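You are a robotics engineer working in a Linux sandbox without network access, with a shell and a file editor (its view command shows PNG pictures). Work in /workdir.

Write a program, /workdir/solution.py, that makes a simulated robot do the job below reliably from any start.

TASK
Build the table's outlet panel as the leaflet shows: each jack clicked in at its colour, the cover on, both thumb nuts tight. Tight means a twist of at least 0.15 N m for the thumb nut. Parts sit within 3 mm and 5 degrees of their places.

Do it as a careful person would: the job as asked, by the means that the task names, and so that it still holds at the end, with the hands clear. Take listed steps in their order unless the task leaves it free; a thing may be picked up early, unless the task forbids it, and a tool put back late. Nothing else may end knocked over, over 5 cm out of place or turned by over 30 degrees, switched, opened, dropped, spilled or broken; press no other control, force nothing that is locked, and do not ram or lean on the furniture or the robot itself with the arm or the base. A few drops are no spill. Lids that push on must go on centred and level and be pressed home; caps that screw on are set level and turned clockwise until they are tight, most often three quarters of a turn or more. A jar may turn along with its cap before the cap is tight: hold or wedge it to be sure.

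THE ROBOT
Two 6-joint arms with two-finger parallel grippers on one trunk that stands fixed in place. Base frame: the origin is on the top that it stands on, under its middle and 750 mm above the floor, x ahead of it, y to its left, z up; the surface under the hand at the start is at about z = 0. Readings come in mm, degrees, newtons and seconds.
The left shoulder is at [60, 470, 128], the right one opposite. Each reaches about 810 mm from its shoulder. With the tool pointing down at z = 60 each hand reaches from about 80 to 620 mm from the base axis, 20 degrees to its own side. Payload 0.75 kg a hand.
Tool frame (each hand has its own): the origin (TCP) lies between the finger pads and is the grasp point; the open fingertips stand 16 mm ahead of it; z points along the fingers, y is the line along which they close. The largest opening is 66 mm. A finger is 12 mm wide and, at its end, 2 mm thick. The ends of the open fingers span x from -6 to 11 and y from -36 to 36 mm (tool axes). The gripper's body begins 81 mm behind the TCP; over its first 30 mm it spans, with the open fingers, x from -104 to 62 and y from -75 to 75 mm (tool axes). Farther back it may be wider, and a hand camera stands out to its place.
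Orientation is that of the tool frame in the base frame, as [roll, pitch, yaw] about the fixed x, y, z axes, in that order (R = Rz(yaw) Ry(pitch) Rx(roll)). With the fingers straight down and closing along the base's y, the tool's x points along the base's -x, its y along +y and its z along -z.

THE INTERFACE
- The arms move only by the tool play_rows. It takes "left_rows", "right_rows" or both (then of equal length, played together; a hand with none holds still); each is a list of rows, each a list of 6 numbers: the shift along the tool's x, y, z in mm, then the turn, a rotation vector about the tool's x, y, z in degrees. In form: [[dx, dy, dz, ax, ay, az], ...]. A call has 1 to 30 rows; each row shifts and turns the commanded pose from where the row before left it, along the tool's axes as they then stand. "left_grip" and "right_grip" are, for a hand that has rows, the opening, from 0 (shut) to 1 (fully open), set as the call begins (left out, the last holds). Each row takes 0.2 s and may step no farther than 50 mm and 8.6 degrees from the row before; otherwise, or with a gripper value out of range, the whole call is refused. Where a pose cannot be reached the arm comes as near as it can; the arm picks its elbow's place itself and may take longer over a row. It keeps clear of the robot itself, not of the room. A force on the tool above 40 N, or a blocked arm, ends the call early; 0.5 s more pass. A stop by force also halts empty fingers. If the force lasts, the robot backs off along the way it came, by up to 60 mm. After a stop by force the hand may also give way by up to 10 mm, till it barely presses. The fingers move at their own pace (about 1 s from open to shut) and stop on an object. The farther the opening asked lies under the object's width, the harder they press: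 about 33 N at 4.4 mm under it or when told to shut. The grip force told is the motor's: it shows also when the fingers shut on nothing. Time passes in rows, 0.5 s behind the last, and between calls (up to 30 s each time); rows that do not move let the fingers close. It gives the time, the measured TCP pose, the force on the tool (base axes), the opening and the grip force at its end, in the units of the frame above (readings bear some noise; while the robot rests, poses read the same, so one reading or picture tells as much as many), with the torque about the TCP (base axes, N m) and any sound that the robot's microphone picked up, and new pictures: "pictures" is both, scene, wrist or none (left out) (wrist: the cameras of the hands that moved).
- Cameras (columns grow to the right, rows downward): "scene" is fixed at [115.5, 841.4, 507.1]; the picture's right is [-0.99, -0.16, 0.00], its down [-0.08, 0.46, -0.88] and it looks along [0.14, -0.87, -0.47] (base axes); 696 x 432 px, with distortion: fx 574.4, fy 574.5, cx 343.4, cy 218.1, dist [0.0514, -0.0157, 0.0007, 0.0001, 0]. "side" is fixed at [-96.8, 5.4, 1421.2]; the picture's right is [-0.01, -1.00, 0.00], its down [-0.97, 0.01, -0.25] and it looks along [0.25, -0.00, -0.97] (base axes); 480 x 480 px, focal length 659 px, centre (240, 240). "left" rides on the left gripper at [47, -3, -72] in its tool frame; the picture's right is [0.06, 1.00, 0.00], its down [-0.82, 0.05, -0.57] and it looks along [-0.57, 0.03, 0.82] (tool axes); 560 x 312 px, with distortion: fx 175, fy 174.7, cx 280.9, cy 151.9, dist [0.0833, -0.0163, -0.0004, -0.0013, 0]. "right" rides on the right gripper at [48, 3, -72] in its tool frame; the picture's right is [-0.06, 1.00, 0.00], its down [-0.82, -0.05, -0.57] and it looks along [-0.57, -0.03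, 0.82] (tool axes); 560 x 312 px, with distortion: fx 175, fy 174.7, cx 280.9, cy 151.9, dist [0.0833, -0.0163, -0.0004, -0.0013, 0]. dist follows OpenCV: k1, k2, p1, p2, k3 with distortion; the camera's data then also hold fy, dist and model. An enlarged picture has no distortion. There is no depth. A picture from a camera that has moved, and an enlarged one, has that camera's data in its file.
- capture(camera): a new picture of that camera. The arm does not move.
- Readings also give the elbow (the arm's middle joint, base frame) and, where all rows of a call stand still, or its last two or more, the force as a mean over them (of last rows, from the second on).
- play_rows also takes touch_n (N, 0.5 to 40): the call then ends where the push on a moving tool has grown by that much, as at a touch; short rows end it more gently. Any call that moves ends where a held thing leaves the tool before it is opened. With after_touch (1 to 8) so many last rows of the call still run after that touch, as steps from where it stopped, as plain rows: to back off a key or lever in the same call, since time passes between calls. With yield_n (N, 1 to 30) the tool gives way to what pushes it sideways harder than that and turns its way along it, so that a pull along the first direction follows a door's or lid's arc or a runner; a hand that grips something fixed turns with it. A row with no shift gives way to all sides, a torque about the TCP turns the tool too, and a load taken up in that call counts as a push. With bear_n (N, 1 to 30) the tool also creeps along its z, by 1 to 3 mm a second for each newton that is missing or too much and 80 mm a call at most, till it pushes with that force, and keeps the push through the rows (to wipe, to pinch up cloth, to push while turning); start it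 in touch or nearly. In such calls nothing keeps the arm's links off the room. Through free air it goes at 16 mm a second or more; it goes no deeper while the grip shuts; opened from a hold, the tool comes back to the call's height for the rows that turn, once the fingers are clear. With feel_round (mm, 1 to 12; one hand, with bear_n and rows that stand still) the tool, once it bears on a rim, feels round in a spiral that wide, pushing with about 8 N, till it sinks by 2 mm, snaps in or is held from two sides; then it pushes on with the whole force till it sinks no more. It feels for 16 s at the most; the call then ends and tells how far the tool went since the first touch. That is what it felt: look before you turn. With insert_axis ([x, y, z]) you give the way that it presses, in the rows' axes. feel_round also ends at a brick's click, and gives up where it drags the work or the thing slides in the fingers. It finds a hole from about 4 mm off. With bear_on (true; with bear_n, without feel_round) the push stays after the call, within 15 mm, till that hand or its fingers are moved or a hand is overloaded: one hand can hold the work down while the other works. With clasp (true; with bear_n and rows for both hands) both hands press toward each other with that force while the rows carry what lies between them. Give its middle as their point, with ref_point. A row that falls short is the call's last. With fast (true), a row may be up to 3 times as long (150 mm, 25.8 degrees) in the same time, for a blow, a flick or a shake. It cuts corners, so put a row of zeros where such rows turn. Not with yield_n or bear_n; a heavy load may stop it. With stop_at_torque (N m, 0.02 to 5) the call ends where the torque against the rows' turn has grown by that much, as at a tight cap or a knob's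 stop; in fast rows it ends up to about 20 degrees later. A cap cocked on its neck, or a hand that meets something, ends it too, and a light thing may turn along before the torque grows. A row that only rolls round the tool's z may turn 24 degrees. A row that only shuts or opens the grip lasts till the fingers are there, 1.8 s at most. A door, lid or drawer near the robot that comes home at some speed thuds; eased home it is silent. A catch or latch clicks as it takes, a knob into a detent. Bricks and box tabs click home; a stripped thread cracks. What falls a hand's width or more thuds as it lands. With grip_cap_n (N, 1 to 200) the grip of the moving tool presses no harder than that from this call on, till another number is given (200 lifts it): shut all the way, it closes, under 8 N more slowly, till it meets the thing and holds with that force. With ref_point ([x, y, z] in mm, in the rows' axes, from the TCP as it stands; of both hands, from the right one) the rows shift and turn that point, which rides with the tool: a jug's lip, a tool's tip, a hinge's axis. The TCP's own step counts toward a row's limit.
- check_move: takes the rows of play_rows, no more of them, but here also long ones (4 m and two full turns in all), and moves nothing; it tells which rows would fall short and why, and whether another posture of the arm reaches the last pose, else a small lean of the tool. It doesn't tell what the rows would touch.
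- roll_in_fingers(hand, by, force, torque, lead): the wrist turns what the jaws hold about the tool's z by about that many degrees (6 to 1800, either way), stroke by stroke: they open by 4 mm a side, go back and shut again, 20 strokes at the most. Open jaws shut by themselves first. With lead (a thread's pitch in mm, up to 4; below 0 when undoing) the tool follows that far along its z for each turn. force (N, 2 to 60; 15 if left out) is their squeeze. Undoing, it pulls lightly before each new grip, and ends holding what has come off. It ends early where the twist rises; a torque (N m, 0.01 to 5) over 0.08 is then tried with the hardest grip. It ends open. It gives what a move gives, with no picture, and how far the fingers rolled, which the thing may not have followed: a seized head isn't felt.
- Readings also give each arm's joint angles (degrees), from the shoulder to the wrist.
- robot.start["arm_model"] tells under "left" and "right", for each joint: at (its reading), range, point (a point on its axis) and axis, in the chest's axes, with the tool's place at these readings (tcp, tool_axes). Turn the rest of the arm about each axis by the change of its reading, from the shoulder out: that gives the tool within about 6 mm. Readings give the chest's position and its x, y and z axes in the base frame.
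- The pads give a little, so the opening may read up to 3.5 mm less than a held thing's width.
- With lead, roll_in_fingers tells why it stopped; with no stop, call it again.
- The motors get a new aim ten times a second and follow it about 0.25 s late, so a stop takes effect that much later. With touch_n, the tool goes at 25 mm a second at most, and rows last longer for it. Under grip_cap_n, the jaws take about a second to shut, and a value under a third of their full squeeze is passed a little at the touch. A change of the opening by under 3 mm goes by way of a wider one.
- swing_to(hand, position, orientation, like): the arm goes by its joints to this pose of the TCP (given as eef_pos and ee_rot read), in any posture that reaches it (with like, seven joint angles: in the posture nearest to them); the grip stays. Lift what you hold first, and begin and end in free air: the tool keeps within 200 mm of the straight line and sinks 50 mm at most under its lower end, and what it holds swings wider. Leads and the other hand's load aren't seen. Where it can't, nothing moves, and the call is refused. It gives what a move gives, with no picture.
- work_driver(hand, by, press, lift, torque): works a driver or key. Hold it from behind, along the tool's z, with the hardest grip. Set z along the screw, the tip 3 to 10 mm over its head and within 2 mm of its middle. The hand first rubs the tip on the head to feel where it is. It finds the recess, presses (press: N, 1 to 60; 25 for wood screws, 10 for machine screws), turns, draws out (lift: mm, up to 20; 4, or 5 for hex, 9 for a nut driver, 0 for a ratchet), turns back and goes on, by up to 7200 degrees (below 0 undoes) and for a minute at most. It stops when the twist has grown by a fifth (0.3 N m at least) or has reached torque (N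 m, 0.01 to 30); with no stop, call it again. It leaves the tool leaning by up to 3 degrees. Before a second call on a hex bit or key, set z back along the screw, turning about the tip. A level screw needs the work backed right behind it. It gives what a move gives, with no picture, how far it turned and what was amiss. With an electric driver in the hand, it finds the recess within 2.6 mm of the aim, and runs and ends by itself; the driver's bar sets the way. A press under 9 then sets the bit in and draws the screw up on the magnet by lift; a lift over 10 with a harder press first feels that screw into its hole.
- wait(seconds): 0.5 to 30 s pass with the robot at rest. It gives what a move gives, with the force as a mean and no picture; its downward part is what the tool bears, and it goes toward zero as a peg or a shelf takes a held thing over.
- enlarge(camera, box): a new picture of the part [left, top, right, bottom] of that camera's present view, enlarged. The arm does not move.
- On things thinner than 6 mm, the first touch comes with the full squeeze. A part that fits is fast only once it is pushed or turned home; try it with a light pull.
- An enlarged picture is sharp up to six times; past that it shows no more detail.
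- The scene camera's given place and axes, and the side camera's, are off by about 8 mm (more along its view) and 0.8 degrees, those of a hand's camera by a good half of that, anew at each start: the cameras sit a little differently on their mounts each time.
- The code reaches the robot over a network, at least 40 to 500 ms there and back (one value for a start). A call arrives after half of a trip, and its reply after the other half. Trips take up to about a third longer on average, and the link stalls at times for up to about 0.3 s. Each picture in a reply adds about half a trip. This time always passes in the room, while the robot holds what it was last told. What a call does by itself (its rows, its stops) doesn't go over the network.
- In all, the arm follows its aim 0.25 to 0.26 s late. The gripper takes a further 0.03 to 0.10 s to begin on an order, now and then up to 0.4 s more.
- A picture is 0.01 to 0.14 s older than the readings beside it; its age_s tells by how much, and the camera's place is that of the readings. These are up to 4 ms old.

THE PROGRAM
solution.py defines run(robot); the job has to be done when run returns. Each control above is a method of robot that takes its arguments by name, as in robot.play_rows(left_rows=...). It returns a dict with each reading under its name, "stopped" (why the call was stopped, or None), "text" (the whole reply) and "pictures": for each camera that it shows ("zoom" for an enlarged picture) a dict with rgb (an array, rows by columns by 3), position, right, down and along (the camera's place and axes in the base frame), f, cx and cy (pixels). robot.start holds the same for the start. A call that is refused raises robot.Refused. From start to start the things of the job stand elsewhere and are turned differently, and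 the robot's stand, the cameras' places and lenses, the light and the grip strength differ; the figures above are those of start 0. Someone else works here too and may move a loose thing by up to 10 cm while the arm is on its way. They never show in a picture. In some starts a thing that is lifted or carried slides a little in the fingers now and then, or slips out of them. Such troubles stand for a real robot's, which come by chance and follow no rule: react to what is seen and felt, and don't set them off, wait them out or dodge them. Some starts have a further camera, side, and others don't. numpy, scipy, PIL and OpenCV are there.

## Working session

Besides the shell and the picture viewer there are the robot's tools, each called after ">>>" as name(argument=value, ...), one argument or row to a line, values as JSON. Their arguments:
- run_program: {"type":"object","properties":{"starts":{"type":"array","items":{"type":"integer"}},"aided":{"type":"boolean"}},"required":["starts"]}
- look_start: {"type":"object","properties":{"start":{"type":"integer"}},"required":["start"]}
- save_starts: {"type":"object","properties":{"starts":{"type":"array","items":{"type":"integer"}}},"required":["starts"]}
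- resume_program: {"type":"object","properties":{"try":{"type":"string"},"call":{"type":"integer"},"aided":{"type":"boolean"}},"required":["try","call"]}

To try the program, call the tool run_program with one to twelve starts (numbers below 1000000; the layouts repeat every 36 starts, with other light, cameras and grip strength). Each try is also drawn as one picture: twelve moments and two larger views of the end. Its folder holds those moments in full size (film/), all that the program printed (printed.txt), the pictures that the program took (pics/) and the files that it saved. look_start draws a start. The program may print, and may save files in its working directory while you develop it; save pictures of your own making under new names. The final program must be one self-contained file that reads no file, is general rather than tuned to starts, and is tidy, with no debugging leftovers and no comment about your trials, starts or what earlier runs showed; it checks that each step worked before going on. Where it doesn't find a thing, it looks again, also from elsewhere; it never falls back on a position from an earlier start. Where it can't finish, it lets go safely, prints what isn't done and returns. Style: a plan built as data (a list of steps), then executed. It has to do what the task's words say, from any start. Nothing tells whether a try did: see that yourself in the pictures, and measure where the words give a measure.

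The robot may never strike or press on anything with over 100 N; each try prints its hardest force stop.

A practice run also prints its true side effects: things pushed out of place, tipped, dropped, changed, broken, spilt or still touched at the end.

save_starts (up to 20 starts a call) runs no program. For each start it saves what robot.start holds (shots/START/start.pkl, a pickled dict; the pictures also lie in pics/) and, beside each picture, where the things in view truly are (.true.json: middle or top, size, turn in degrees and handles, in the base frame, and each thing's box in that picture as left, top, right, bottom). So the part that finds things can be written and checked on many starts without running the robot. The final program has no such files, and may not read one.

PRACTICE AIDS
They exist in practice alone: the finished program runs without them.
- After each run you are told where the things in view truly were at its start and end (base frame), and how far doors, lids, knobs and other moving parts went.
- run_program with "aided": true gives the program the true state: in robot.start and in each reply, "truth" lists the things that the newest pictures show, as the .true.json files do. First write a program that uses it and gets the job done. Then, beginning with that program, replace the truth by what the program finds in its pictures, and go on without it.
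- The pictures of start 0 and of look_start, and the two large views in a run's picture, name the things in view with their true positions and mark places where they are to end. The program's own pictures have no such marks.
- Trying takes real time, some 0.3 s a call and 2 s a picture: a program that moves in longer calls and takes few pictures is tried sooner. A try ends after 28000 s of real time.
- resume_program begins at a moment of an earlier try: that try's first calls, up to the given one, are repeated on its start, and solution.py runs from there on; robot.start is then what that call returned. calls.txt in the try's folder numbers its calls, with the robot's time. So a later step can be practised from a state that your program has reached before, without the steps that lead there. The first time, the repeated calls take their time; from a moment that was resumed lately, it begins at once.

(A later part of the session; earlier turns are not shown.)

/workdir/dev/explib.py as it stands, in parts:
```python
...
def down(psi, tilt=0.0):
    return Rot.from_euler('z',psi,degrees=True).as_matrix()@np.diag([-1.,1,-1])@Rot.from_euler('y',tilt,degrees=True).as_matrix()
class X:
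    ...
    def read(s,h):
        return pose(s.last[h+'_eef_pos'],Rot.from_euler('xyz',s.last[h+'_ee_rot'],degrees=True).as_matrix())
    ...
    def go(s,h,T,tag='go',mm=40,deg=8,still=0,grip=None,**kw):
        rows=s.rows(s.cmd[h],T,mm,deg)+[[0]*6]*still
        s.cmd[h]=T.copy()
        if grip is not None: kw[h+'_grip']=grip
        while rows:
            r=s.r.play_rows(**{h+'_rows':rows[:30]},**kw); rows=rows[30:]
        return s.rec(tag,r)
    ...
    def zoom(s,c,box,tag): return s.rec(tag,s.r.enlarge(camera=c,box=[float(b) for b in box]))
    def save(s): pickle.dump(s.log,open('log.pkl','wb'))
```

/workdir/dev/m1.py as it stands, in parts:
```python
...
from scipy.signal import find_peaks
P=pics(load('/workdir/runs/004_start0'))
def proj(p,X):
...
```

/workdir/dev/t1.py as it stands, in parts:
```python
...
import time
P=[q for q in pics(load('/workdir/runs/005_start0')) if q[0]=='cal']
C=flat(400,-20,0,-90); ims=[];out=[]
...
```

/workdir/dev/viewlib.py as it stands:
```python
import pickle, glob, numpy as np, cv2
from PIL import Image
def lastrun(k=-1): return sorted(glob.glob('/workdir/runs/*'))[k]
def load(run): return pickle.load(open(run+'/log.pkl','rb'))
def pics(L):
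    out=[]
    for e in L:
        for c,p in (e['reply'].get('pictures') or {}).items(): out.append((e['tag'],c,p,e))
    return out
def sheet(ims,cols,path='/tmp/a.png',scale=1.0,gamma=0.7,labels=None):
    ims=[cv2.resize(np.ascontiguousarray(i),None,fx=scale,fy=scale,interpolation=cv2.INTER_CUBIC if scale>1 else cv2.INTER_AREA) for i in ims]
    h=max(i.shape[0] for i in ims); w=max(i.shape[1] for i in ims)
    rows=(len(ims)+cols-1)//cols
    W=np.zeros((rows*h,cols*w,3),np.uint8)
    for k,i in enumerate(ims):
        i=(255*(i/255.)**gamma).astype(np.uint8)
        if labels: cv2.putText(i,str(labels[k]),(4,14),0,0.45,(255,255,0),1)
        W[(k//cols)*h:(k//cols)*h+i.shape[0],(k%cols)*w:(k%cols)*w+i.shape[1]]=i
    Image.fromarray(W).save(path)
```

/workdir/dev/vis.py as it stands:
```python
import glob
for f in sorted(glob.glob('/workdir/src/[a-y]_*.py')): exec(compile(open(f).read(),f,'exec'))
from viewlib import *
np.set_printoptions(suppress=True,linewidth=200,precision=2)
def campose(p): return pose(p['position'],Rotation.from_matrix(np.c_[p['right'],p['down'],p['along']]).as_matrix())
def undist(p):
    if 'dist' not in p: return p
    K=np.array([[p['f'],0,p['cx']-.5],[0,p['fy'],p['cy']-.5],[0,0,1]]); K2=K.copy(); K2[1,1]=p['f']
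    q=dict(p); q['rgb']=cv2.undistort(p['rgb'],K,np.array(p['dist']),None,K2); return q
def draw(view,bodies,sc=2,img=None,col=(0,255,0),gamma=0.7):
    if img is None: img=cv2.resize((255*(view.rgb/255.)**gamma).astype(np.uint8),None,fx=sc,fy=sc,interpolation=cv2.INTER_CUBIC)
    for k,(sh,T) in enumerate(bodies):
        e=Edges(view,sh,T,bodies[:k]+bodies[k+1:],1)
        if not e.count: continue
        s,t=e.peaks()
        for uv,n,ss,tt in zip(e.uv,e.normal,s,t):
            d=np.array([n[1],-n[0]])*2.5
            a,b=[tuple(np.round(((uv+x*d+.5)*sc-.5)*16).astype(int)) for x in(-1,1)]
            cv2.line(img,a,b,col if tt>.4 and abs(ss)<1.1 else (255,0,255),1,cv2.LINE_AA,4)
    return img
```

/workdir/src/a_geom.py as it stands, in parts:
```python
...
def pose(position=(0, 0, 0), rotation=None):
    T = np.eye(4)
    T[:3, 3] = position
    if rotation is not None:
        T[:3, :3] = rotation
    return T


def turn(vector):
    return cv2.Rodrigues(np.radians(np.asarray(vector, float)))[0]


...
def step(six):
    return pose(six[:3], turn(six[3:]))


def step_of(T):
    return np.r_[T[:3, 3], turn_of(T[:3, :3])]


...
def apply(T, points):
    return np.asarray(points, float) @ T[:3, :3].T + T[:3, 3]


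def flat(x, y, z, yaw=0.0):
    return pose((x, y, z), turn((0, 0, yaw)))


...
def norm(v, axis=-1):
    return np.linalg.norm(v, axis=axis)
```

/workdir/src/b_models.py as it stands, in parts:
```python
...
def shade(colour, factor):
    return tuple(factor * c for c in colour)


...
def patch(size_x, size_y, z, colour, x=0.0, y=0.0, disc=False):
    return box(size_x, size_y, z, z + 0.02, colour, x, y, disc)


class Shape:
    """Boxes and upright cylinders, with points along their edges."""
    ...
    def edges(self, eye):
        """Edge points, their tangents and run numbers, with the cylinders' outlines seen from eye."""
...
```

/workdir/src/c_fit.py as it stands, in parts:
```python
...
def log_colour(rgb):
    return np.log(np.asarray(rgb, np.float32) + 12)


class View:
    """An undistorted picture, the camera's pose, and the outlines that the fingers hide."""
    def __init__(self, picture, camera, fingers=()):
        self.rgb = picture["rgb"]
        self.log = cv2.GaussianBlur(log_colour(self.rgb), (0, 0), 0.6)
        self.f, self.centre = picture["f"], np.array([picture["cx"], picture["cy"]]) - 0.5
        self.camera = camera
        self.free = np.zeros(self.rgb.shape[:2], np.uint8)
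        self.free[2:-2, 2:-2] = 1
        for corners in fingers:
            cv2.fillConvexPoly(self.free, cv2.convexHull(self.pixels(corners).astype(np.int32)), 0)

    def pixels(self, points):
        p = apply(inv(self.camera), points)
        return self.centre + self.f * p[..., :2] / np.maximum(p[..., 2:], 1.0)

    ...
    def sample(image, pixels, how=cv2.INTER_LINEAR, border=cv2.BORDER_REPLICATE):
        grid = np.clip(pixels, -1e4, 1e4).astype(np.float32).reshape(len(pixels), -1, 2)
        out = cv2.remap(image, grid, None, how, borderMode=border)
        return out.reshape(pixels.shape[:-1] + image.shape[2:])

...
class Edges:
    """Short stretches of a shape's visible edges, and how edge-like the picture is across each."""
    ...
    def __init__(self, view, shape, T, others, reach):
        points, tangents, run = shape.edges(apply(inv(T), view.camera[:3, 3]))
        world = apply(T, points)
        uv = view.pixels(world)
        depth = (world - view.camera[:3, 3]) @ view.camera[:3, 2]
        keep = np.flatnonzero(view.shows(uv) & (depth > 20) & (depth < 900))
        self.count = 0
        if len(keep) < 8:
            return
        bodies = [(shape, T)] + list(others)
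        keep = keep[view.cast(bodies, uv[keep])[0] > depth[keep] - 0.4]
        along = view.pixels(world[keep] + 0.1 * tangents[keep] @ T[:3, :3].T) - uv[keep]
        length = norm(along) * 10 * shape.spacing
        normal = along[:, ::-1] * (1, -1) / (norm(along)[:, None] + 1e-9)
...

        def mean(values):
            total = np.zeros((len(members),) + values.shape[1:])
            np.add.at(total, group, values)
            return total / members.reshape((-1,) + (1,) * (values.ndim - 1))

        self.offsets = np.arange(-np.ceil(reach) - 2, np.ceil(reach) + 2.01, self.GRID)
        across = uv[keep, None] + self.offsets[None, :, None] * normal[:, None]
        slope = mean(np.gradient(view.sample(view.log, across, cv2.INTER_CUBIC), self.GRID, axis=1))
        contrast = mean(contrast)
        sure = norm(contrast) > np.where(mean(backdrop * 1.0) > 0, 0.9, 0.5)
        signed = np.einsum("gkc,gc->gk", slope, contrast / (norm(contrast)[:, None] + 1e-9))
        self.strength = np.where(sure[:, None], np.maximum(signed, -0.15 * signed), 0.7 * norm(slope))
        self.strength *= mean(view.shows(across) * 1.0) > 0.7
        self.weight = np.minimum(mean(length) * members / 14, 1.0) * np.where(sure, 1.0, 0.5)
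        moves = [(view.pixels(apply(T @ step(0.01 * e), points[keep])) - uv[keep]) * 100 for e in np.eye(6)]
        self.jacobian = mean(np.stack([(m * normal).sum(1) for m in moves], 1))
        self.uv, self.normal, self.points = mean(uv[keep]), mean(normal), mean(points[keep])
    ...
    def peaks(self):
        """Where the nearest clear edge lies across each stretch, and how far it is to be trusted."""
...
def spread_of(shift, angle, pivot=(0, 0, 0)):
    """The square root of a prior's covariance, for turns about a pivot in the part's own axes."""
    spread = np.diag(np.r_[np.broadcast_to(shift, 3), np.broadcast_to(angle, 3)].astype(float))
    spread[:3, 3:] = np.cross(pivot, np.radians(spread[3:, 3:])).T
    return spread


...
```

View /tmp/a.png

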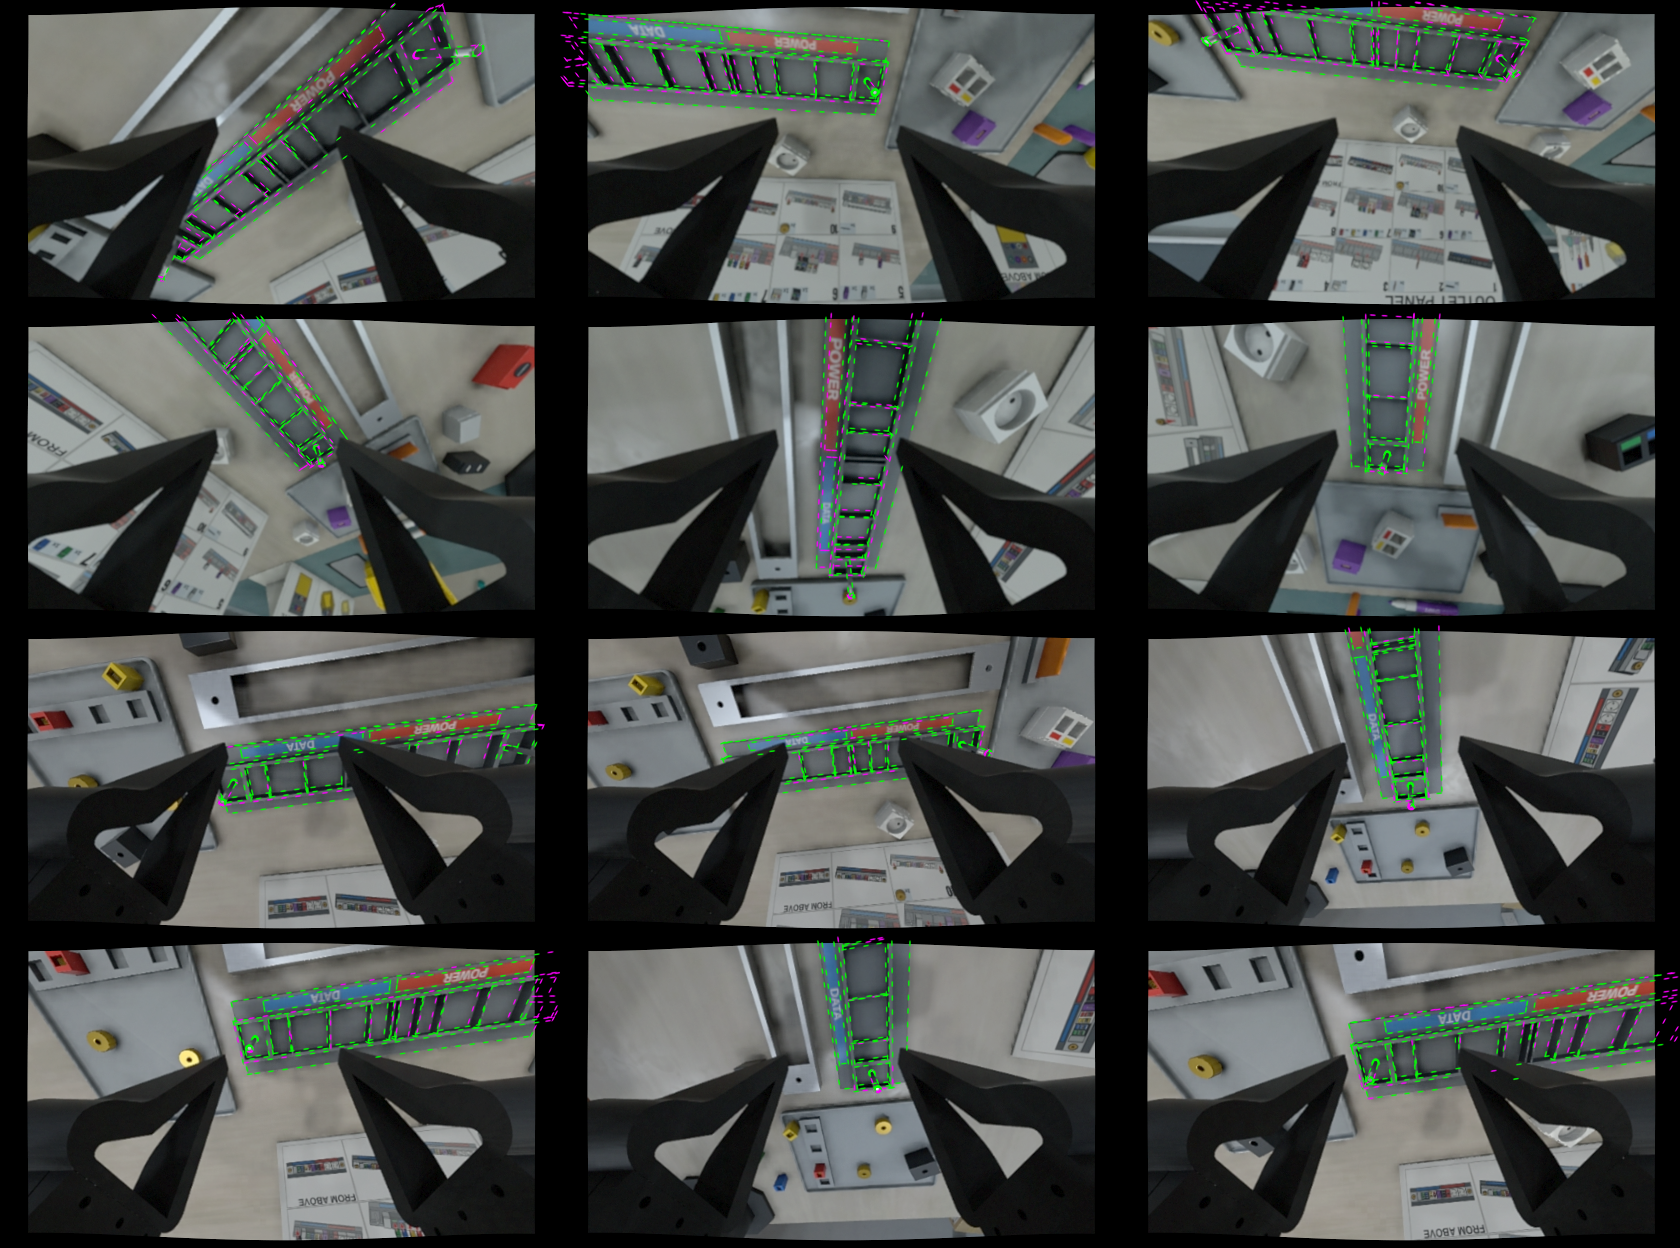

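```bash
cd /workdir/dev; cat > t2.py <<'EOF'
from vis import *
st=pickle.load(open('/workdir/shots/0/start.pkl','rb'))
J=[0,1,3,4,5,6]
class Kin:
    def __init__(s,st,h):
        m=st['arm_model'][h]; s.at=np.array(m['at'])[J]; s.pt=np.array(m['point'])[J]+[0,0,128]; s.ax=np.array(m['axis'])[J]
        s.ax/=norm(s.ax)[:,None]
        s.tool=pose(np.array(m['tcp'])+[0,0,128],Rotation.from_matrix(np.array(m['tool_axes']).T).as_matrix())
    def fk(s,q):
        T=np.eye(4); s.axes=[]; s.pts=[]
        for a,p,d in zip(s.ax,s.pt,q-s.at):
            s.axes.append(T[:3,:3]@a); s.pts.append(apply(T,p))
            R=turn(a*d); T=T@pose(p-R@p,R)
        return T@s.tool
def rd(s,h): return pose(s[h+'_eef_pos'],Rotation.from_euler('xyz',s[h+'_ee_rot'],degrees=True).as_matrix())
if __name__=='__main__':
  out=pickle.load(open('/tmp/cal.pkl','rb'))
  for h in('left','right'):
    K=Kin(st,h); print(h,'zero',K.fk(np.zeros(6))[:3].round(3),np.array(K.pts).round(1),np.array(K.axes).round(4),sep='\n')
    X0=inv(rd(st,h))@campose(st['pictures'][h])
    D=[]
    for c,q,cam,s in out:
        if c!=h: continue
        qq=np.array(s[h+'_joint angles'])[J]; T=rd(s,h)
        r=least_squares(lambda q:step_of(inv(K.fk(q))@T)*[1,1,1,3,3,3],qq)
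        D.append((r.x,cam,qq))
    print('ik-read',np.std([d[0]-d[2] for d in D],0),np.mean([d[0]-d[2] for d in D],0))
    def res(p,mode):
        o=[]
        for q,cam,_ in D:
            K.fk(q); w=np.array(K.pts)
            r1=np.hypot(*(w[2]-w[1])[:2])*np.sign(q[1]); r2=np.hypot(*(w[4]-w[2])[:2])
            d=p[:6].copy()
            if mode: d[1]+=p[12]*(r1-200)/300+p[13]*(r2-280)/300; d[2]+=p[14]*(r2-280)/300
            o.append(step_of(inv(K.fk(q+d)@X0@step(p[6:12]))@cam)*[1,1,1,3,3,3])
        return np.r_[np.ravel(o),p*0.1]
    for mode in (0,1):
        r=least_squares(res,np.zeros(15),args=(mode,),loss='soft_l1'); print(r.x); R=r.fun[:-15].reshape(-1,6)/[1,1,1,3,3,3]; print(R.std(0))
    for (q,cam,_) in D:
        rr=least_squares(lambda x:step_of(inv(K.fk(x)@X0@step(r.x[6:12]))@cam)*[1,1,1,3,3,3],q); print(q.round(0),rr.x-q)
EOF
python3 t2.py
```

```text
left
zero
[[  1.     0.    -0.   119.52]
 [ -0.     1.     0.   469.98]
 [  0.    -0.     1.   927.76]]
[[ 60.  470.   80. ]
 [ 60.  470.  128. ]
 [119.5 470.  428.1]
 [119.5 470.  628.1]
 [119.6 470.  728. ]
 [119.6 470.  832.8]]
[[ 0.  0. -1.]
 [-0.  1.  0.]
 [-0.  1. -0.]
 [ 0.  0. -1.]
 [-0.  1. -0.]
 [ 0. -0. -1.]]
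ik-read [0.03 0.07 0.14 0.05 0.09 0.05] [ 0.01 -0.01  0.05 -0.01 -0.03  0.01]
[ 1.7  -0.23 -0.59 -3.58 -0.68  1.19 -0.18 -2.71 10.38  0.88  0.7  -0.77  0.    0.    0.  ]
[2.61 3.29 1.45 0.85 0.59 0.67]
[ 1.74 -0.08 -0.41 -3.62 -0.76  1.18 -0.08 -2.6   9.89  0.97  0.71 -0.85 -0.3  -1.89 -3.27]
[2.54 3.47 1.17 0.84 0.61 0.68]
[ 56.  49.  38.   2. 103.  11.] [ 1.6  -0.57  0.29 -3.5  -1.52  1.29]
[46. 31. 55.  3. 98. 46.] [ 2.94 -1.1   1.26 -5.44 -2.25  2.46]
[ 57.  48.  19.  -8. 108.  54.] [ 2.3   3.83 -7.95 -4.96  2.83  0.98]
[ 52.  44.  29.   4. 108.  97.] [ 1.45 -1.61  2.06 -3.56 -2.45  0.72]
[ 57.  49.  37.  -4. 101. -33.] [ 1.14  1.85 -4.68 -2.72  1.99  0.75]
[ 44.  19.  82.  12.  70. 130.] [ 2.33  0.21 -1.07 -4.97 -0.24  2.4 ]
[48. 24. 66.  0. 90.  3.] [ 1.4  -1.85  2.45 -3.42 -3.32  0.89]
[52. 18. 80. -2. 83. 97.] [ 1.29 -0.16 -1.21 -2.98  0.07 -0.1 ]
[ 41.  19.  80.   4.  78. 130.] [ 1.19 -1.19  0.85 -2.89 -1.92  1.25]
[51. 22. 77. -0. 81. 51.] [ 1.36  1.13 -2.88 -2.96  1.55  0.72]
[ 48.  18.  90.   8.  65. 135.] [ 2.03 -0.09 -0.13 -4.27 -1.3   1.49]
[ 55.  43.  28.  -9. 110.  97.] [ 1.28 -0.73 -0.11 -2.96 -1.18  0.58]
[55. 23. 66. -3. 90. 56.] [ 2.4   0.81 -2.12 -4.48  0.5   1.91]
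[ 57.  30.  67.  -4.  89. 147.] [ 0.85  0.97 -3.21 -2.04  1.3  -1.07]
right
zero
[[   1.     -0.     -0.    119.47]
 [   0.      1.      0.   -469.92]
 [   0.     -0.      1.    927.73]]
[[  60.  -470.    80. ]
 [  60.  -470.   128. ]
 [ 119.6 -470.   428. ]
 [ 119.6 -469.9  628. ]
 [ 119.5 -469.9  728. ]
 [ 119.6 -470.   832.7]]
[[ 0.  0.  1.]
 [-0.  1.  0.]
 [-0.  1.  0.]
 [-0.  0.  1.]
 [-0.  1.  0.]
 [ 0.  0.  1.]]
ik-read [0.03 0.29 0.56 0.06 0.28 0.09] [-0.    0.1  -0.16  0.    0.08 -0.  ]
[ 0.08 -1.43  0.34  1.27 -0.5   2.22  0.38 -2.76  4.11 -0.61 -0.78  1.74  0.    0.    0.  ]
[0.89 1.44 1.75 0.2  0.47 0.19]
[ 0.08 -1.67  0.26  1.26 -0.49  2.25  0.45 -3.02  4.32 -0.61 -0.79  1.7   0.61  4.07  1.74]
[0.87 1.32 1.47 0.22 0.42 0.17]
[46. 26. 73. 10. 90. 45.] [ 0.01 -1.18 -0.07  1.29 -0.21  2.33]
[ 52.  48.  24.  11. 115.  56.] [ 0.07 -1.63  1.48  1.21 -1.2   2.11]
[ 46.  30.  63.   4.  84. 135.] [ 0.07 -1.47  0.49  1.39 -0.65  2.1 ]
[40. 27. 68.  6. 93. 40.] [ 0.11 -1.44  0.09  1.14 -0.17  2.36]
[ 44.  17.  84.   7.  74. 132.] [-0.   -1.64  0.52  1.31 -0.61  2.17]
[42. 23. 80.  6. 83. 41.] [-0.04 -1.18 -0.14  1.41  0.06  2.29]
[ 47.  53.  11.  15. 115.  93.] [ 0.32 -5.64  7.56  0.22 -4.92  0.95]
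[ 46.  44.  29.  13. 109.  91.] [ 0.07 -2.79  2.86  1.08 -1.92  1.77]
[ 49.  24.  67.   9.  81. 133.] [ 0.17 -1.48  0.27  1.05 -0.43  2.39]
[50. 31. 63. -0. 99.  0.] [-0.   -1.23  0.01  1.56 -0.34  2.06]
[44. 31. 73.  5. 83. 38.] [ 0.01 -1.52  0.58  1.36 -0.52  2.2 ]
[ 53.  20.  79.  -9.  91. -41.] [-0.1  -1.1  -0.5   1.89  0.16  1.71]
[ 52.  41.  45.  -1.  94. -43.] [ 0.11 -2.22  2.16  1.1  -1.63  2.23]
[ 44.  29.  71.   2.  79. -52.] [-0.06 -2.65  2.43  1.15 -2.04  2.11]
```

```bash
cd /workdir/dev; sed -i "s|exec(compile(open(f).read(),f,'exec'))|exec(compile(open(f).read().replace('self.count = len(members)','self.count = len(members); self.dbg=(keep,mean,normal)'),f,'exec'))|" vis.py
cat >> vis.py <<'EOF'
def bundle(make,p0,items,fixed=(),iters=4,sig=1.0,verbose=True):
    """items: list of [view,T,others]; make(dict)->Shape"""
    p=dict(p0); names=[k for k in p if k not in fixed]; n=len(names)
    for it in range(iters):
        sh=make(p); alt=[make({**p,k:p[k]+1e-4}) for k in names]
        H=np.eye(n)/sig**2; g=np.array([(p0[k]-p[k])/sig**2 for k in names]); back=[]; rs=[]
        for item in items:
            v,T,oth=item[:3]
            e=Edges(v,sh,T,oth,2 if it<2 else 1)
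            if e.count<8: back.append(None); continue
            keep,mean,normal=e.dbg; eye=apply(inv(T),v.camera[:3,3])
            b=v.pixels(apply(T,next(sh.edges(eye))[keep]))
            Jp=[]
            for a in alt:
                pa=next(a.edges(eye))
                Jp.append(mean(((v.pixels(apply(T,pa[keep]))-b)*normal).sum(1))/1e-4)
            Jp=np.array(Jp).T; s,t=e.peaks(); w=e.weight*t/(1+(s/(1.5 if it<2 else 1))**2)**2*4
            A=e.jacobian.T@(e.jacobian*w[:,None])+np.eye(6)*(item[3] if len(item)>3 else 1e-2); B=e.jacobian.T@(Jp*w[:,None]); a=e.jacobian.T@(w*s)
            H+=Jp.T@(Jp*w[:,None])-B.T@np.linalg.solve(A,B); g+=Jp.T@(w*s)-B.T@np.linalg.solve(A,a); back.append((A,B,a)); rs.append(np.sqrt((w*s*s).sum()/w.sum()))
        d=np.linalg.solve(H,g)
        for k,x in zip(names,d): p[k]+=x
        for item,b in zip(items,back):
            if b: item[1]=item[1]@step(np.linalg.solve(b[0],b[2]-b[1]@d))
    sd=np.sqrt(np.diag(np.linalg.inv(H)))
    if verbose: print('rms %.2f'%np.mean(rs),' '.join('%s=%.2f(%.2f)'%(k,p[k],s) for k,s in zip(names,sd)))
    return p
def darkmask(v,top=110):
    dark=cv2.GaussianBlur(v.rgb.max(2),(0,0),2)<32; dark[:top]=0
    dark=cv2.dilate(cv2.morphologyEx(dark.astype(np.uint8),cv2.MORPH_OPEN,np.ones((9,9))),np.ones((7,7))); v.free[dark>0]=0
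    v.free[cv2.dilate((v.rgb.max(2)==0).astype(np.uint8),np.ones((5,5)))>0]=0
EOF
cat > t3.py <<'EOF'
from vis import *
def mk(p):
    F,Tp,I=p['floor'],p['top'],p['inner']
    ribs = [box(p['rib'], I, F, Tp, SLATE, x) for x in (-p['r4'], -p['r3'], -p['r2'], -p['r1'], p['r1'], p['r2'], p['r5'], p['r6'])]
    solids = [box(p['L'], p['W'], 0, F, shade(SLATE, 0.85))] + ribs
    for s, colour in ((-1, (190, 75, 70)), (1, (60, 120, 185))):
        solids += [box(p['L2'], p['rail'], F, Tp, SLATE, 0, s * (I+p['rail'])/2),
                   box(p['thick'], I, F, Tp, SLATE, s * p['tx']),
                   box(p['end'], I, F, Tp, SLATE, s * (p['L2']-p['end'])/2),
                   box(p['sd'],p['sd'], F, p['st'], STEEL, s * p['sx'], disc=True),
                   patch(p['ll'], p['lw'], p['lz'], colour, s * p['lx'], -p['ly'])]
    return Shape(solids, 2.0)
p0=dict(floor=4.01,top=16.05,inner=43.2,rib=1.3,r1=3.2,r2=28.2,r3=53.15,r4=100.6,r5=75.6,r6=123.1,L=374.4,L2=374.4,W=92.1,rail=3.7,thick=5.2,tx=149.9,end=3.5,sd=6.01,st=54.1,sx=168,ll=146.1,lw=12.1,lz=4.05,lx=77,ly=36)
if __name__=='__main__':
  P=[q for q in pics(load('/workdir/runs/005_start0'))+pics(load('/workdir/runs/004_start0')) if q[0] in('cal','sc_stud','w_stud','hoverL','hoverLz','side0','side1','side2')]
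  C=flat(400,-20,0,-90); items=[]; sh=mk(p0)
  for t,c,p,e in P:
    v=View(undist(p),campose(p))
    if t[0]!='s': darkmask(v)
    piv=apply(inv(C),v.camera[:3,3])
    T,q,info=fit(v,sh,C,spread_of(5,3,piv) if t[0]!='s' else spread_of(8,.5,piv),searches=3)
    if t[0]=='s':
        T=C@step([20.3,0,0,0,0,0]) if 'side' in t else T
        T,q,info=fit(v,sh,T,spread_of([4,6,6],.6),searches=3)
    if t!='cal': print(t,round(q,2))
    if q>.5: items.append([v,T,[],t,c,e])
  pickle.dump([(i[3],i[1]) for i in items],open('/tmp/it.pkl','wb'))
  its=[i[:3] for i in items]
  p=bundle(mk,p0,its,fixed=['L'],iters=6)
  sh=mk(p)
  sheet([draw(a[0],[(sh,a[1])],1) for a,i in zip(its,items) if i[3]!='cal'],3,gamma=1)
  pickle.dump([(i[4],1,C@inv(a[1])@a[0].camera,i[5]['state']) for a,i in zip(its,items) if i[3]=='cal'],open('/tmp/cal.pkl','wb'))
EOF
python3 t3.py; python3 t2.py | grep -v "^ \[" | grep -v zero| head -50
```

```text
sc_stud 0.74
w_stud 0.88
side0 0.0
side1 0.0
side2 0.0
hoverL 0.82
hoverLz 0.77
rms 0.37 floor=4.70(0.08) top=15.45(0.09) inner=43.01(0.04) rib=0.49(0.06) r1=2.92(0.06) r2=28.02(0.06) r3=52.96(0.08) r4=99.86(0.10) r5=75.09(0.09) r6=122.23(0.11) L2=373.93(0.19) W=91.96(0.07) rail=4.17(0.03) thick=5.51(0.06) tx=149.57(0.08) end=3.68(0.09) sd=5.35(0.07) st=52.61(0.14) sx=167.56(0.10) ll=146.32(0.16) lw=12.57(0.04) lz=5.06(0.14) lx=76.84(0.08) ly=35.92(0.03)
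left
[[  1.     0.    -0.   119.52]
[[ 60.  470.   80. ]
[[ 0.  0. -1.]
ik-read [0.03 0.07 0.14 0.05 0.09 0.05] [ 0.01 -0.01  0.05 -0.01 -0.03  0.01]
[ 2.96  0.22  0.03 -5.56 -1.52  1.92  0.08 -4.25  4.49 -0.05  0.86 -1.8   0.    0.    0.  ]
[3.59 1.85 1.75 0.49 0.83 0.6 ]
[ 2.98 -0.04  0.27 -5.58 -1.36  2.05 -0.21 -4.95  5.86 -0.05  0.8  -1.7   0.57  2.04 -5.96]
[3.49 1.82 1.38 0.48 0.88 0.61]
[ 56.  49.  38.   2. 103.  11.] [ 2.64  0.09  0.36 -5.61 -2.12  1.6 ]
[46. 31. 55.  3. 98. 46.] [ 3.73 -0.99  1.65 -6.54 -2.51  2.68]
[ 57.  48.  19.  -8. 108.  54.] [ 2.96  4.25 -7.95 -6.12  2.88  0.65]
[ 52.  44.  29.   4. 108.  97.] [ 3.31 -3.02  5.91 -6.16 -5.01  1.72]
[ 57.  49.  37.  -4. 101. -33.] [ 2.43  1.32 -2.31 -5.15 -0.09  1.29]
[ 44.  19.  82.  12.  70. 130.] [ 3.2  -0.23  0.23 -6.15 -1.7   2.62]
[48. 24. 66.  0. 90.  3.] [ 2.93  0.34 -0.56 -5.5  -0.88  2.18]
[52. 18. 80. -2. 83. 97.] [ 3.44  0.99 -1.51 -5.66  0.21  2.8 ]
[ 41.  19.  80.   4.  78. 130.] [ 3.22 -0.38  0.46 -5.78 -1.56  2.45]
[51. 22. 77. -0. 81. 51.] [ 3.14  0.51 -0.85 -5.66 -0.4   2.58]
[ 48.  18.  90.   8.  65. 135.] [ 2.62 -0.46  1.24 -5.21 -2.9   1.67]
[ 55.  43.  28.  -9. 110.  97.] [ 3.15 -4.85  9.49 -5.35 -6.84  2.59]
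[55. 23. 66. -3. 90. 56.] [ 3.52  0.64 -0.81 -6.03 -0.48  2.65]
[ 57.  30.  67.  -4.  89. 147.] [ 1.34  0.66 -1.57 -2.74 -0.12 -0.28]
right
[[   1.     -0.     -0.    119.47]
[[  60.  -470.    80. ]
[[ 0.  0.  1.]
ik-read [0.03 0.29 0.56 0.06 0.28 0.09] [-0.    0.1  -0.16  0.    0.08 -0.  ]
[ 0.6  -1.87 -0.03  0.61  0.01  2.83  0.99 -5.04  9.33 -0.56 -0.79  1.83  0.    0.    0.  ]
[2.94 2.42 1.88 0.52 0.91 0.32]
[ 0.53 -2.26 -0.13  0.61  0.15  2.93  1.27 -5.76 10.37 -0.55 -0.75  1.68  0.87  5.71  0.51]
[2.76 2.48 1.63 0.51 0.86 0.31]
[46. 26. 73. 10. 90. 45.] [ 0.49 -1.76 -0.45  0.59  0.33  3.14]
[ 52.  48.  24.  11. 115.  56.] [ 0.74 -1.73  0.22  0.23 -0.24  2.79]
[ 46.  30.  63.   4.  84. 135.] [-0.07 -1.54 -0.7   1.72  0.62  2.16]
[40. 27. 68.  6. 93. 40.] [ 0.75 -1.95 -0.59  0.31  0.69  3.24]
[ 44.  17.  84.   7.  74. 132.] [ 0.1  -2.29  0.2   1.28  0.03  2.36]
[42. 23. 80.  6. 83. 41.] [ 0.53 -1.85 -0.54  0.63  0.82  3.24]
[ 47.  53.  11.  15. 115.  93.] [  1.61 -12.41  19.1   -2.22 -11.08  -0.02]
[ 46.  44.  29.  13. 109.  91.] [ 1.32 -6.96  9.15 -0.9  -5.57  1.72]
[ 49.  24.  67.   9.  81. 133.] [ 0.57 -2.8   1.21  0.54 -0.86  2.73]
[50. 31. 63. -0. 99.  0.] [ 0.54 -1.4  -0.88  0.83  0.52  2.82]
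[44. 31. 73.  5. 83. 38.] [ 0.58 -2.28  0.46  0.46 -0.04  3.15]
[ 53.  20.  79.  -9.  91. -41.] [ 0.7  -1.58 -0.76  0.98  0.55  2.73]
[ 52.  41.  45.  -1.  94. -43.] [ 0.41 -2.52  1.32  0.44 -0.68  2.56]
[ 44.  29.  71.   2.  79. -52.] [-0.18 -2.09  0.29  1.13  0.14  2.12]
```

View /tmp/a.png

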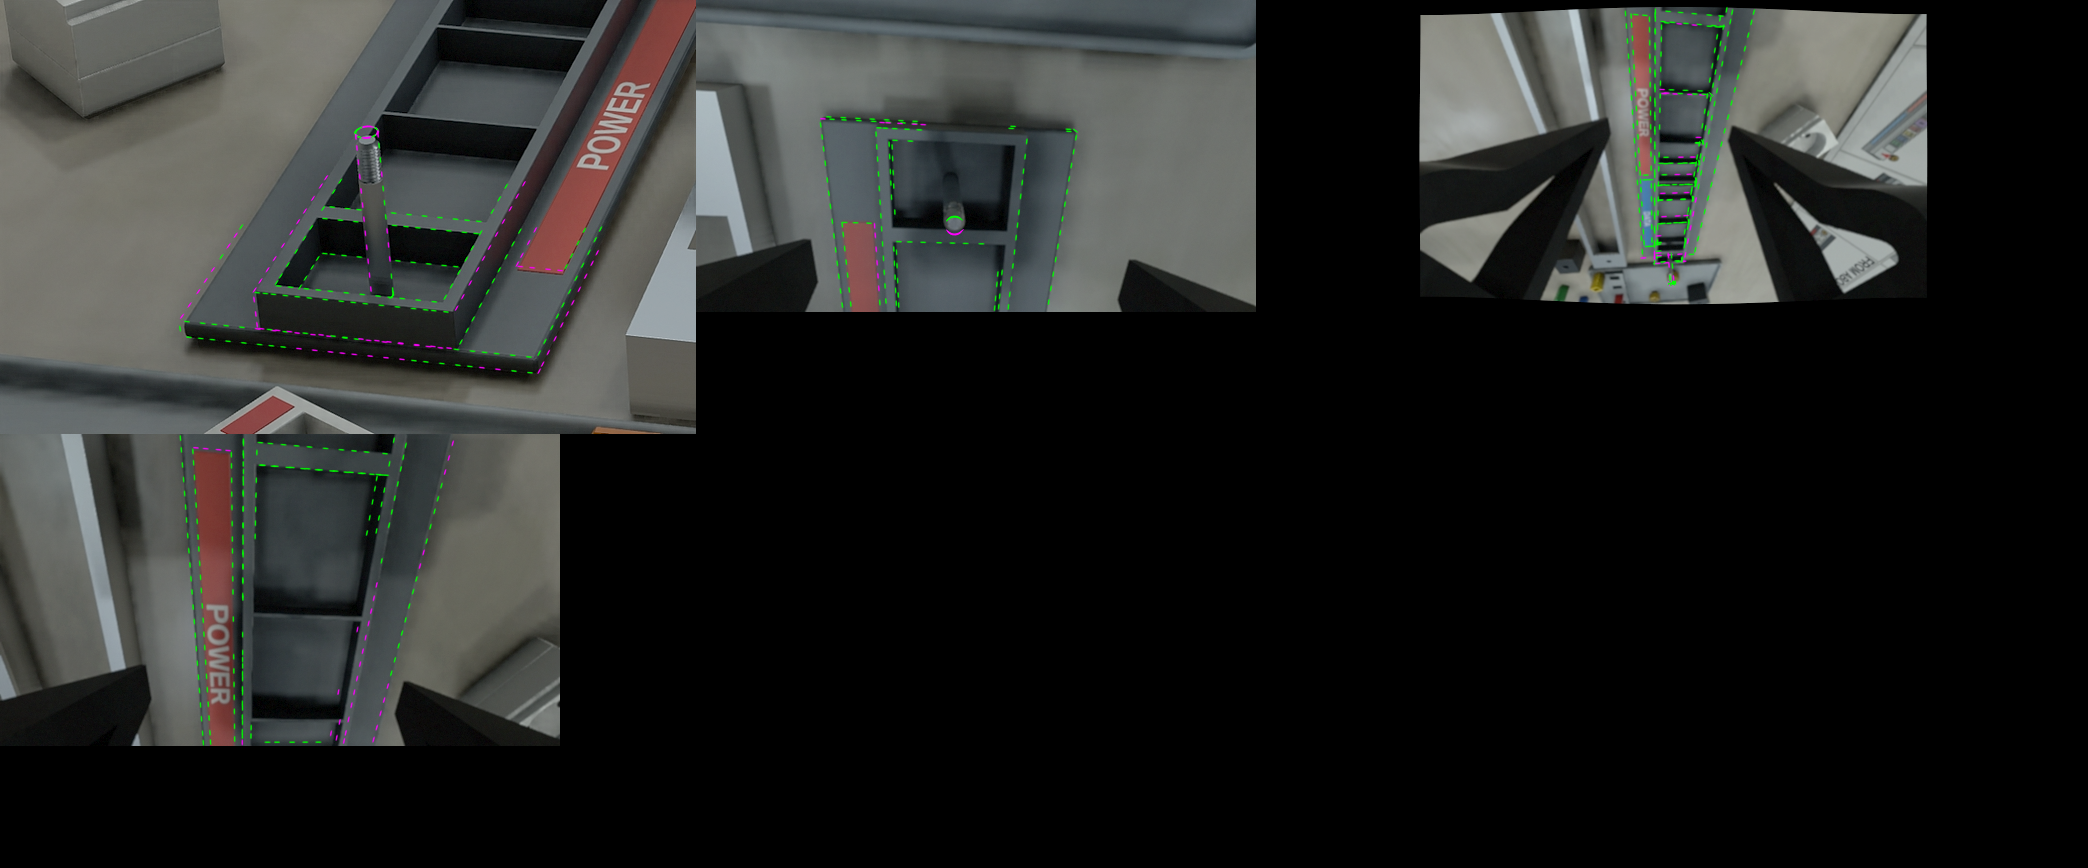

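```bash
cd /workdir/dev; python3 - <<'EOF'
s=open('/workdir/src/c_fit.py').read()
s=s.replace("self.log = cv2.GaussianBlur(log_colour(self.rgb), (0, 0), 0.6)","self.smooth = cv2.GaussianBlur(self.rgb.astype(np.float32), (0, 0), 0.5)")
s=s.replace("""        slope = mean(np.gradient(view.sample(view.log, across, cv2.INTER_CUBIC), self.GRID, axis=1))
""","""        profile = mean(view.sample(view.smooth, across, cv2.INTER_CUBIC))
        level = gaussian_filter1d(profile, 8 / self.GRID, axis=1, mode="nearest") if reach > 2 else profile.mean(1)[:, None]
        slope = np.gradient(profile, self.GRID, axis=1) / (level + 12)
""")
s=s.replace(" & (depth < 900)","")
open('/workdir/src/c_fit.py','w').write(s)
EOF
cat > e3.py <<'EOF'
def run(robot):
    np.set_printoptions(suppress=True,linewidth=200)
    x=X(robot); B=[130,25,430,192]
    x.go('right',pose([300,-420,250],down(0)))
    rng=np.random.default_rng(1)
    for h,s in (('left',1),('right',-1)):
        x.go(h,pose([200,0,150],down(0)))
        for g in (1,0.65,0.3,0):
            x.go(h,x.cmd[h],grip=g,still=5); x.zoom(h,[0,0,560,312],'fing'); x.zoom(h,B,'fingz')
        x.go(h,x.cmd[h],grip=1)
        T0=pose([400,s*70-20,90],down(-90*s))
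        x.go(h,pose([400,s*70-20,150],down(-90*s)))
        for d in ([0,20,0,0],[0,-20,0,0],[20,0,0,0],[-20,0,0,0],[0,0,30,0],[0,0,-15,0],[0,0,0,15],[0,0,0,-15]):
            x.go(h,pose(T0[:3,3]+d[:3],down(-90*s+d[3]))); x.go(h,T0,still=1); x.zoom(h,B,'rep')
        for i in range(18):
            psi=rng.choice([-90*s,-90*s,-90*s,90*s,0,-45*s,45*s])
            xx=rng.uniform(385,415)+(10 if abs(psi)<80 else 0)
            T=pose([xx,s*rng.uniform(30,160),rng.uniform(85,150)],down(psi+rng.uniform(-5,5),rng.uniform(-15,15)))
            x.go(h,T,still=1); x.zoom(h,B,'cal')
        x.go(h,pose([300,200*s,200],down(0)))
        x.go(h,pose([300,420*s,250],down(0)))
    x.go('left',pose([250,200,120],down(0)))
    sc=robot.start['pictures']['scene']
    def proj(p,P):
        d=np.array(P)-p['position']; z=d@p['along']; return p['cx']+p['f']*(d@p['right'])/z,p['cy']+p['f']*(d@p['down'])/z
    u,v=proj(sc,[250,200,150])
    x.zoom('scene',[u-100,v-62,u+100,v+62],'fside')
    x.go('left',pose([250,200,120],down(-90)),grip=0,still=3)
    x.zoom('scene',[u-100,v-62,u+100,v+62],'fside')
    u,v=proj(sc,[250,200,200])
    x.zoom('scene',[u-200,v-124,u+200,v+124],'fside')
    x.save()
EOF
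cat explib.py e3.py > ../solution.py
```

```text
(no output)
```

>>> run_program(
  starts=[0],
)

```text
start 0: the program ran to its end; ended at 187 s after 160 calls; force stops 0; side effects: none; picture: runs/006_start0/film.png
truly, at the start (base frame, mm): outlet chassis middle [400.0, -20.0, 27.0], turned -90.0 degrees; mains module middle [543.0, 322.0, 18.0], turned -81.0 degrees; jack carrier middle [387.0, 261.0, 23.0], turned 64.0 degrees; video module middle [452.0, 313.0, 23.0], turned -106.0 degrees; jack carrier middle [139.0, 112.0, 18.0], turned 36.0 degrees; fuse module middle [163.0, 190.0, 18.0], turned 130.0 degrees; mains module middle [515.0, 40.0, 18.0], turned -129.0 degrees; blank module middle [218.0, 239.0, 18.0], turned -10.0 degrees; charger module middle [222.0, 321.0, 18.0], turned 55.0 degrees; barrier middle [300.0, 230.0, 21.0], turned -90.0 degrees; end block middle [245.0, -172.0, 16.0], turned 2.0 degrees; end block middle [470.0, -350.0, 21.0], turned -68.0 degrees; outlet cover middle [303.0, -12.0, 12.0], turned -90.0 degrees; data jack middle [300.0, -351.0, 18.0], turned -90.0 degrees; data jack middle [272.0, -262.0, 18.0], turned -147.0 degrees; data jack middle [217.0, -386.0, 13.0], turned 95.0 degrees
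truly, at the end (base frame, mm): outlet chassis middle [400.0, -20.0, 27.0], turned -90.0 degrees; mains module middle [543.0, 322.0, 18.0], turned -81.0 degrees; jack carrier middle [387.0, 261.0, 23.0], turned 64.0 degrees; video module middle [452.0, 313.0, 23.0], turned -106.0 degrees; jack carrier middle [139.0, 112.0, 18.0], turned 36.0 degrees; fuse module middle [163.0, 190.0, 18.0], turned 130.0 degrees; mains module middle [515.0, 40.0, 18.0], turned -129.0 degrees; blank module middle [218.0, 239.0, 18.0], turned -10.0 degrees; charger module middle [222.0, 321.0, 18.0], turned 55.0 degrees; barrier middle [300.0, 230.0, 21.0], turned -90.0 degrees; end block middle [245.0, -172.0, 16.0], turned 2.0 degrees; end block middle [470.0, -350.0, 21.0], turned -68.0 degrees; outlet cover middle [303.0, -12.0, 12.0], turned -90.0 degrees; data jack middle [300.0, -351.0, 18.0], turned -90.0 degrees; data jack middle [272.0, -262.0, 18.0], turned -147.0 degrees; data jack middle [217.0, -386.0, 13.0], turned 95.0 degrees
```

```bash
cd /workdir/dev; python3 -c "
from viewlib import *
P=pics(load(lastrun()))
A=[q for q in P if q[0]=='fing']+[q for q in P if q[0]=='fside']
print([(q[3]['state']['left_opening'],q[3]['state']['right_opening']) for q in A])
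sheet([q[2]['rgb'][::1] if q[0]=='fing' else cv2.resize(q[2]['rgb'],(500,312),interpolation=cv2.INTER_AREA) for q in A],3,'/tmp/a.png',1,gamma=0.5)
"
```

```text
[(65.9, 66.1), (42.7, 66.1), (20.1, 66.1), (0.0, 66.1), (65.9, 66.1), (65.9, 43.1), (65.9, 20.1), (65.9, 0.1), (65.9, 65.5), (0.0, 65.5), (0.0, 65.5)]
```

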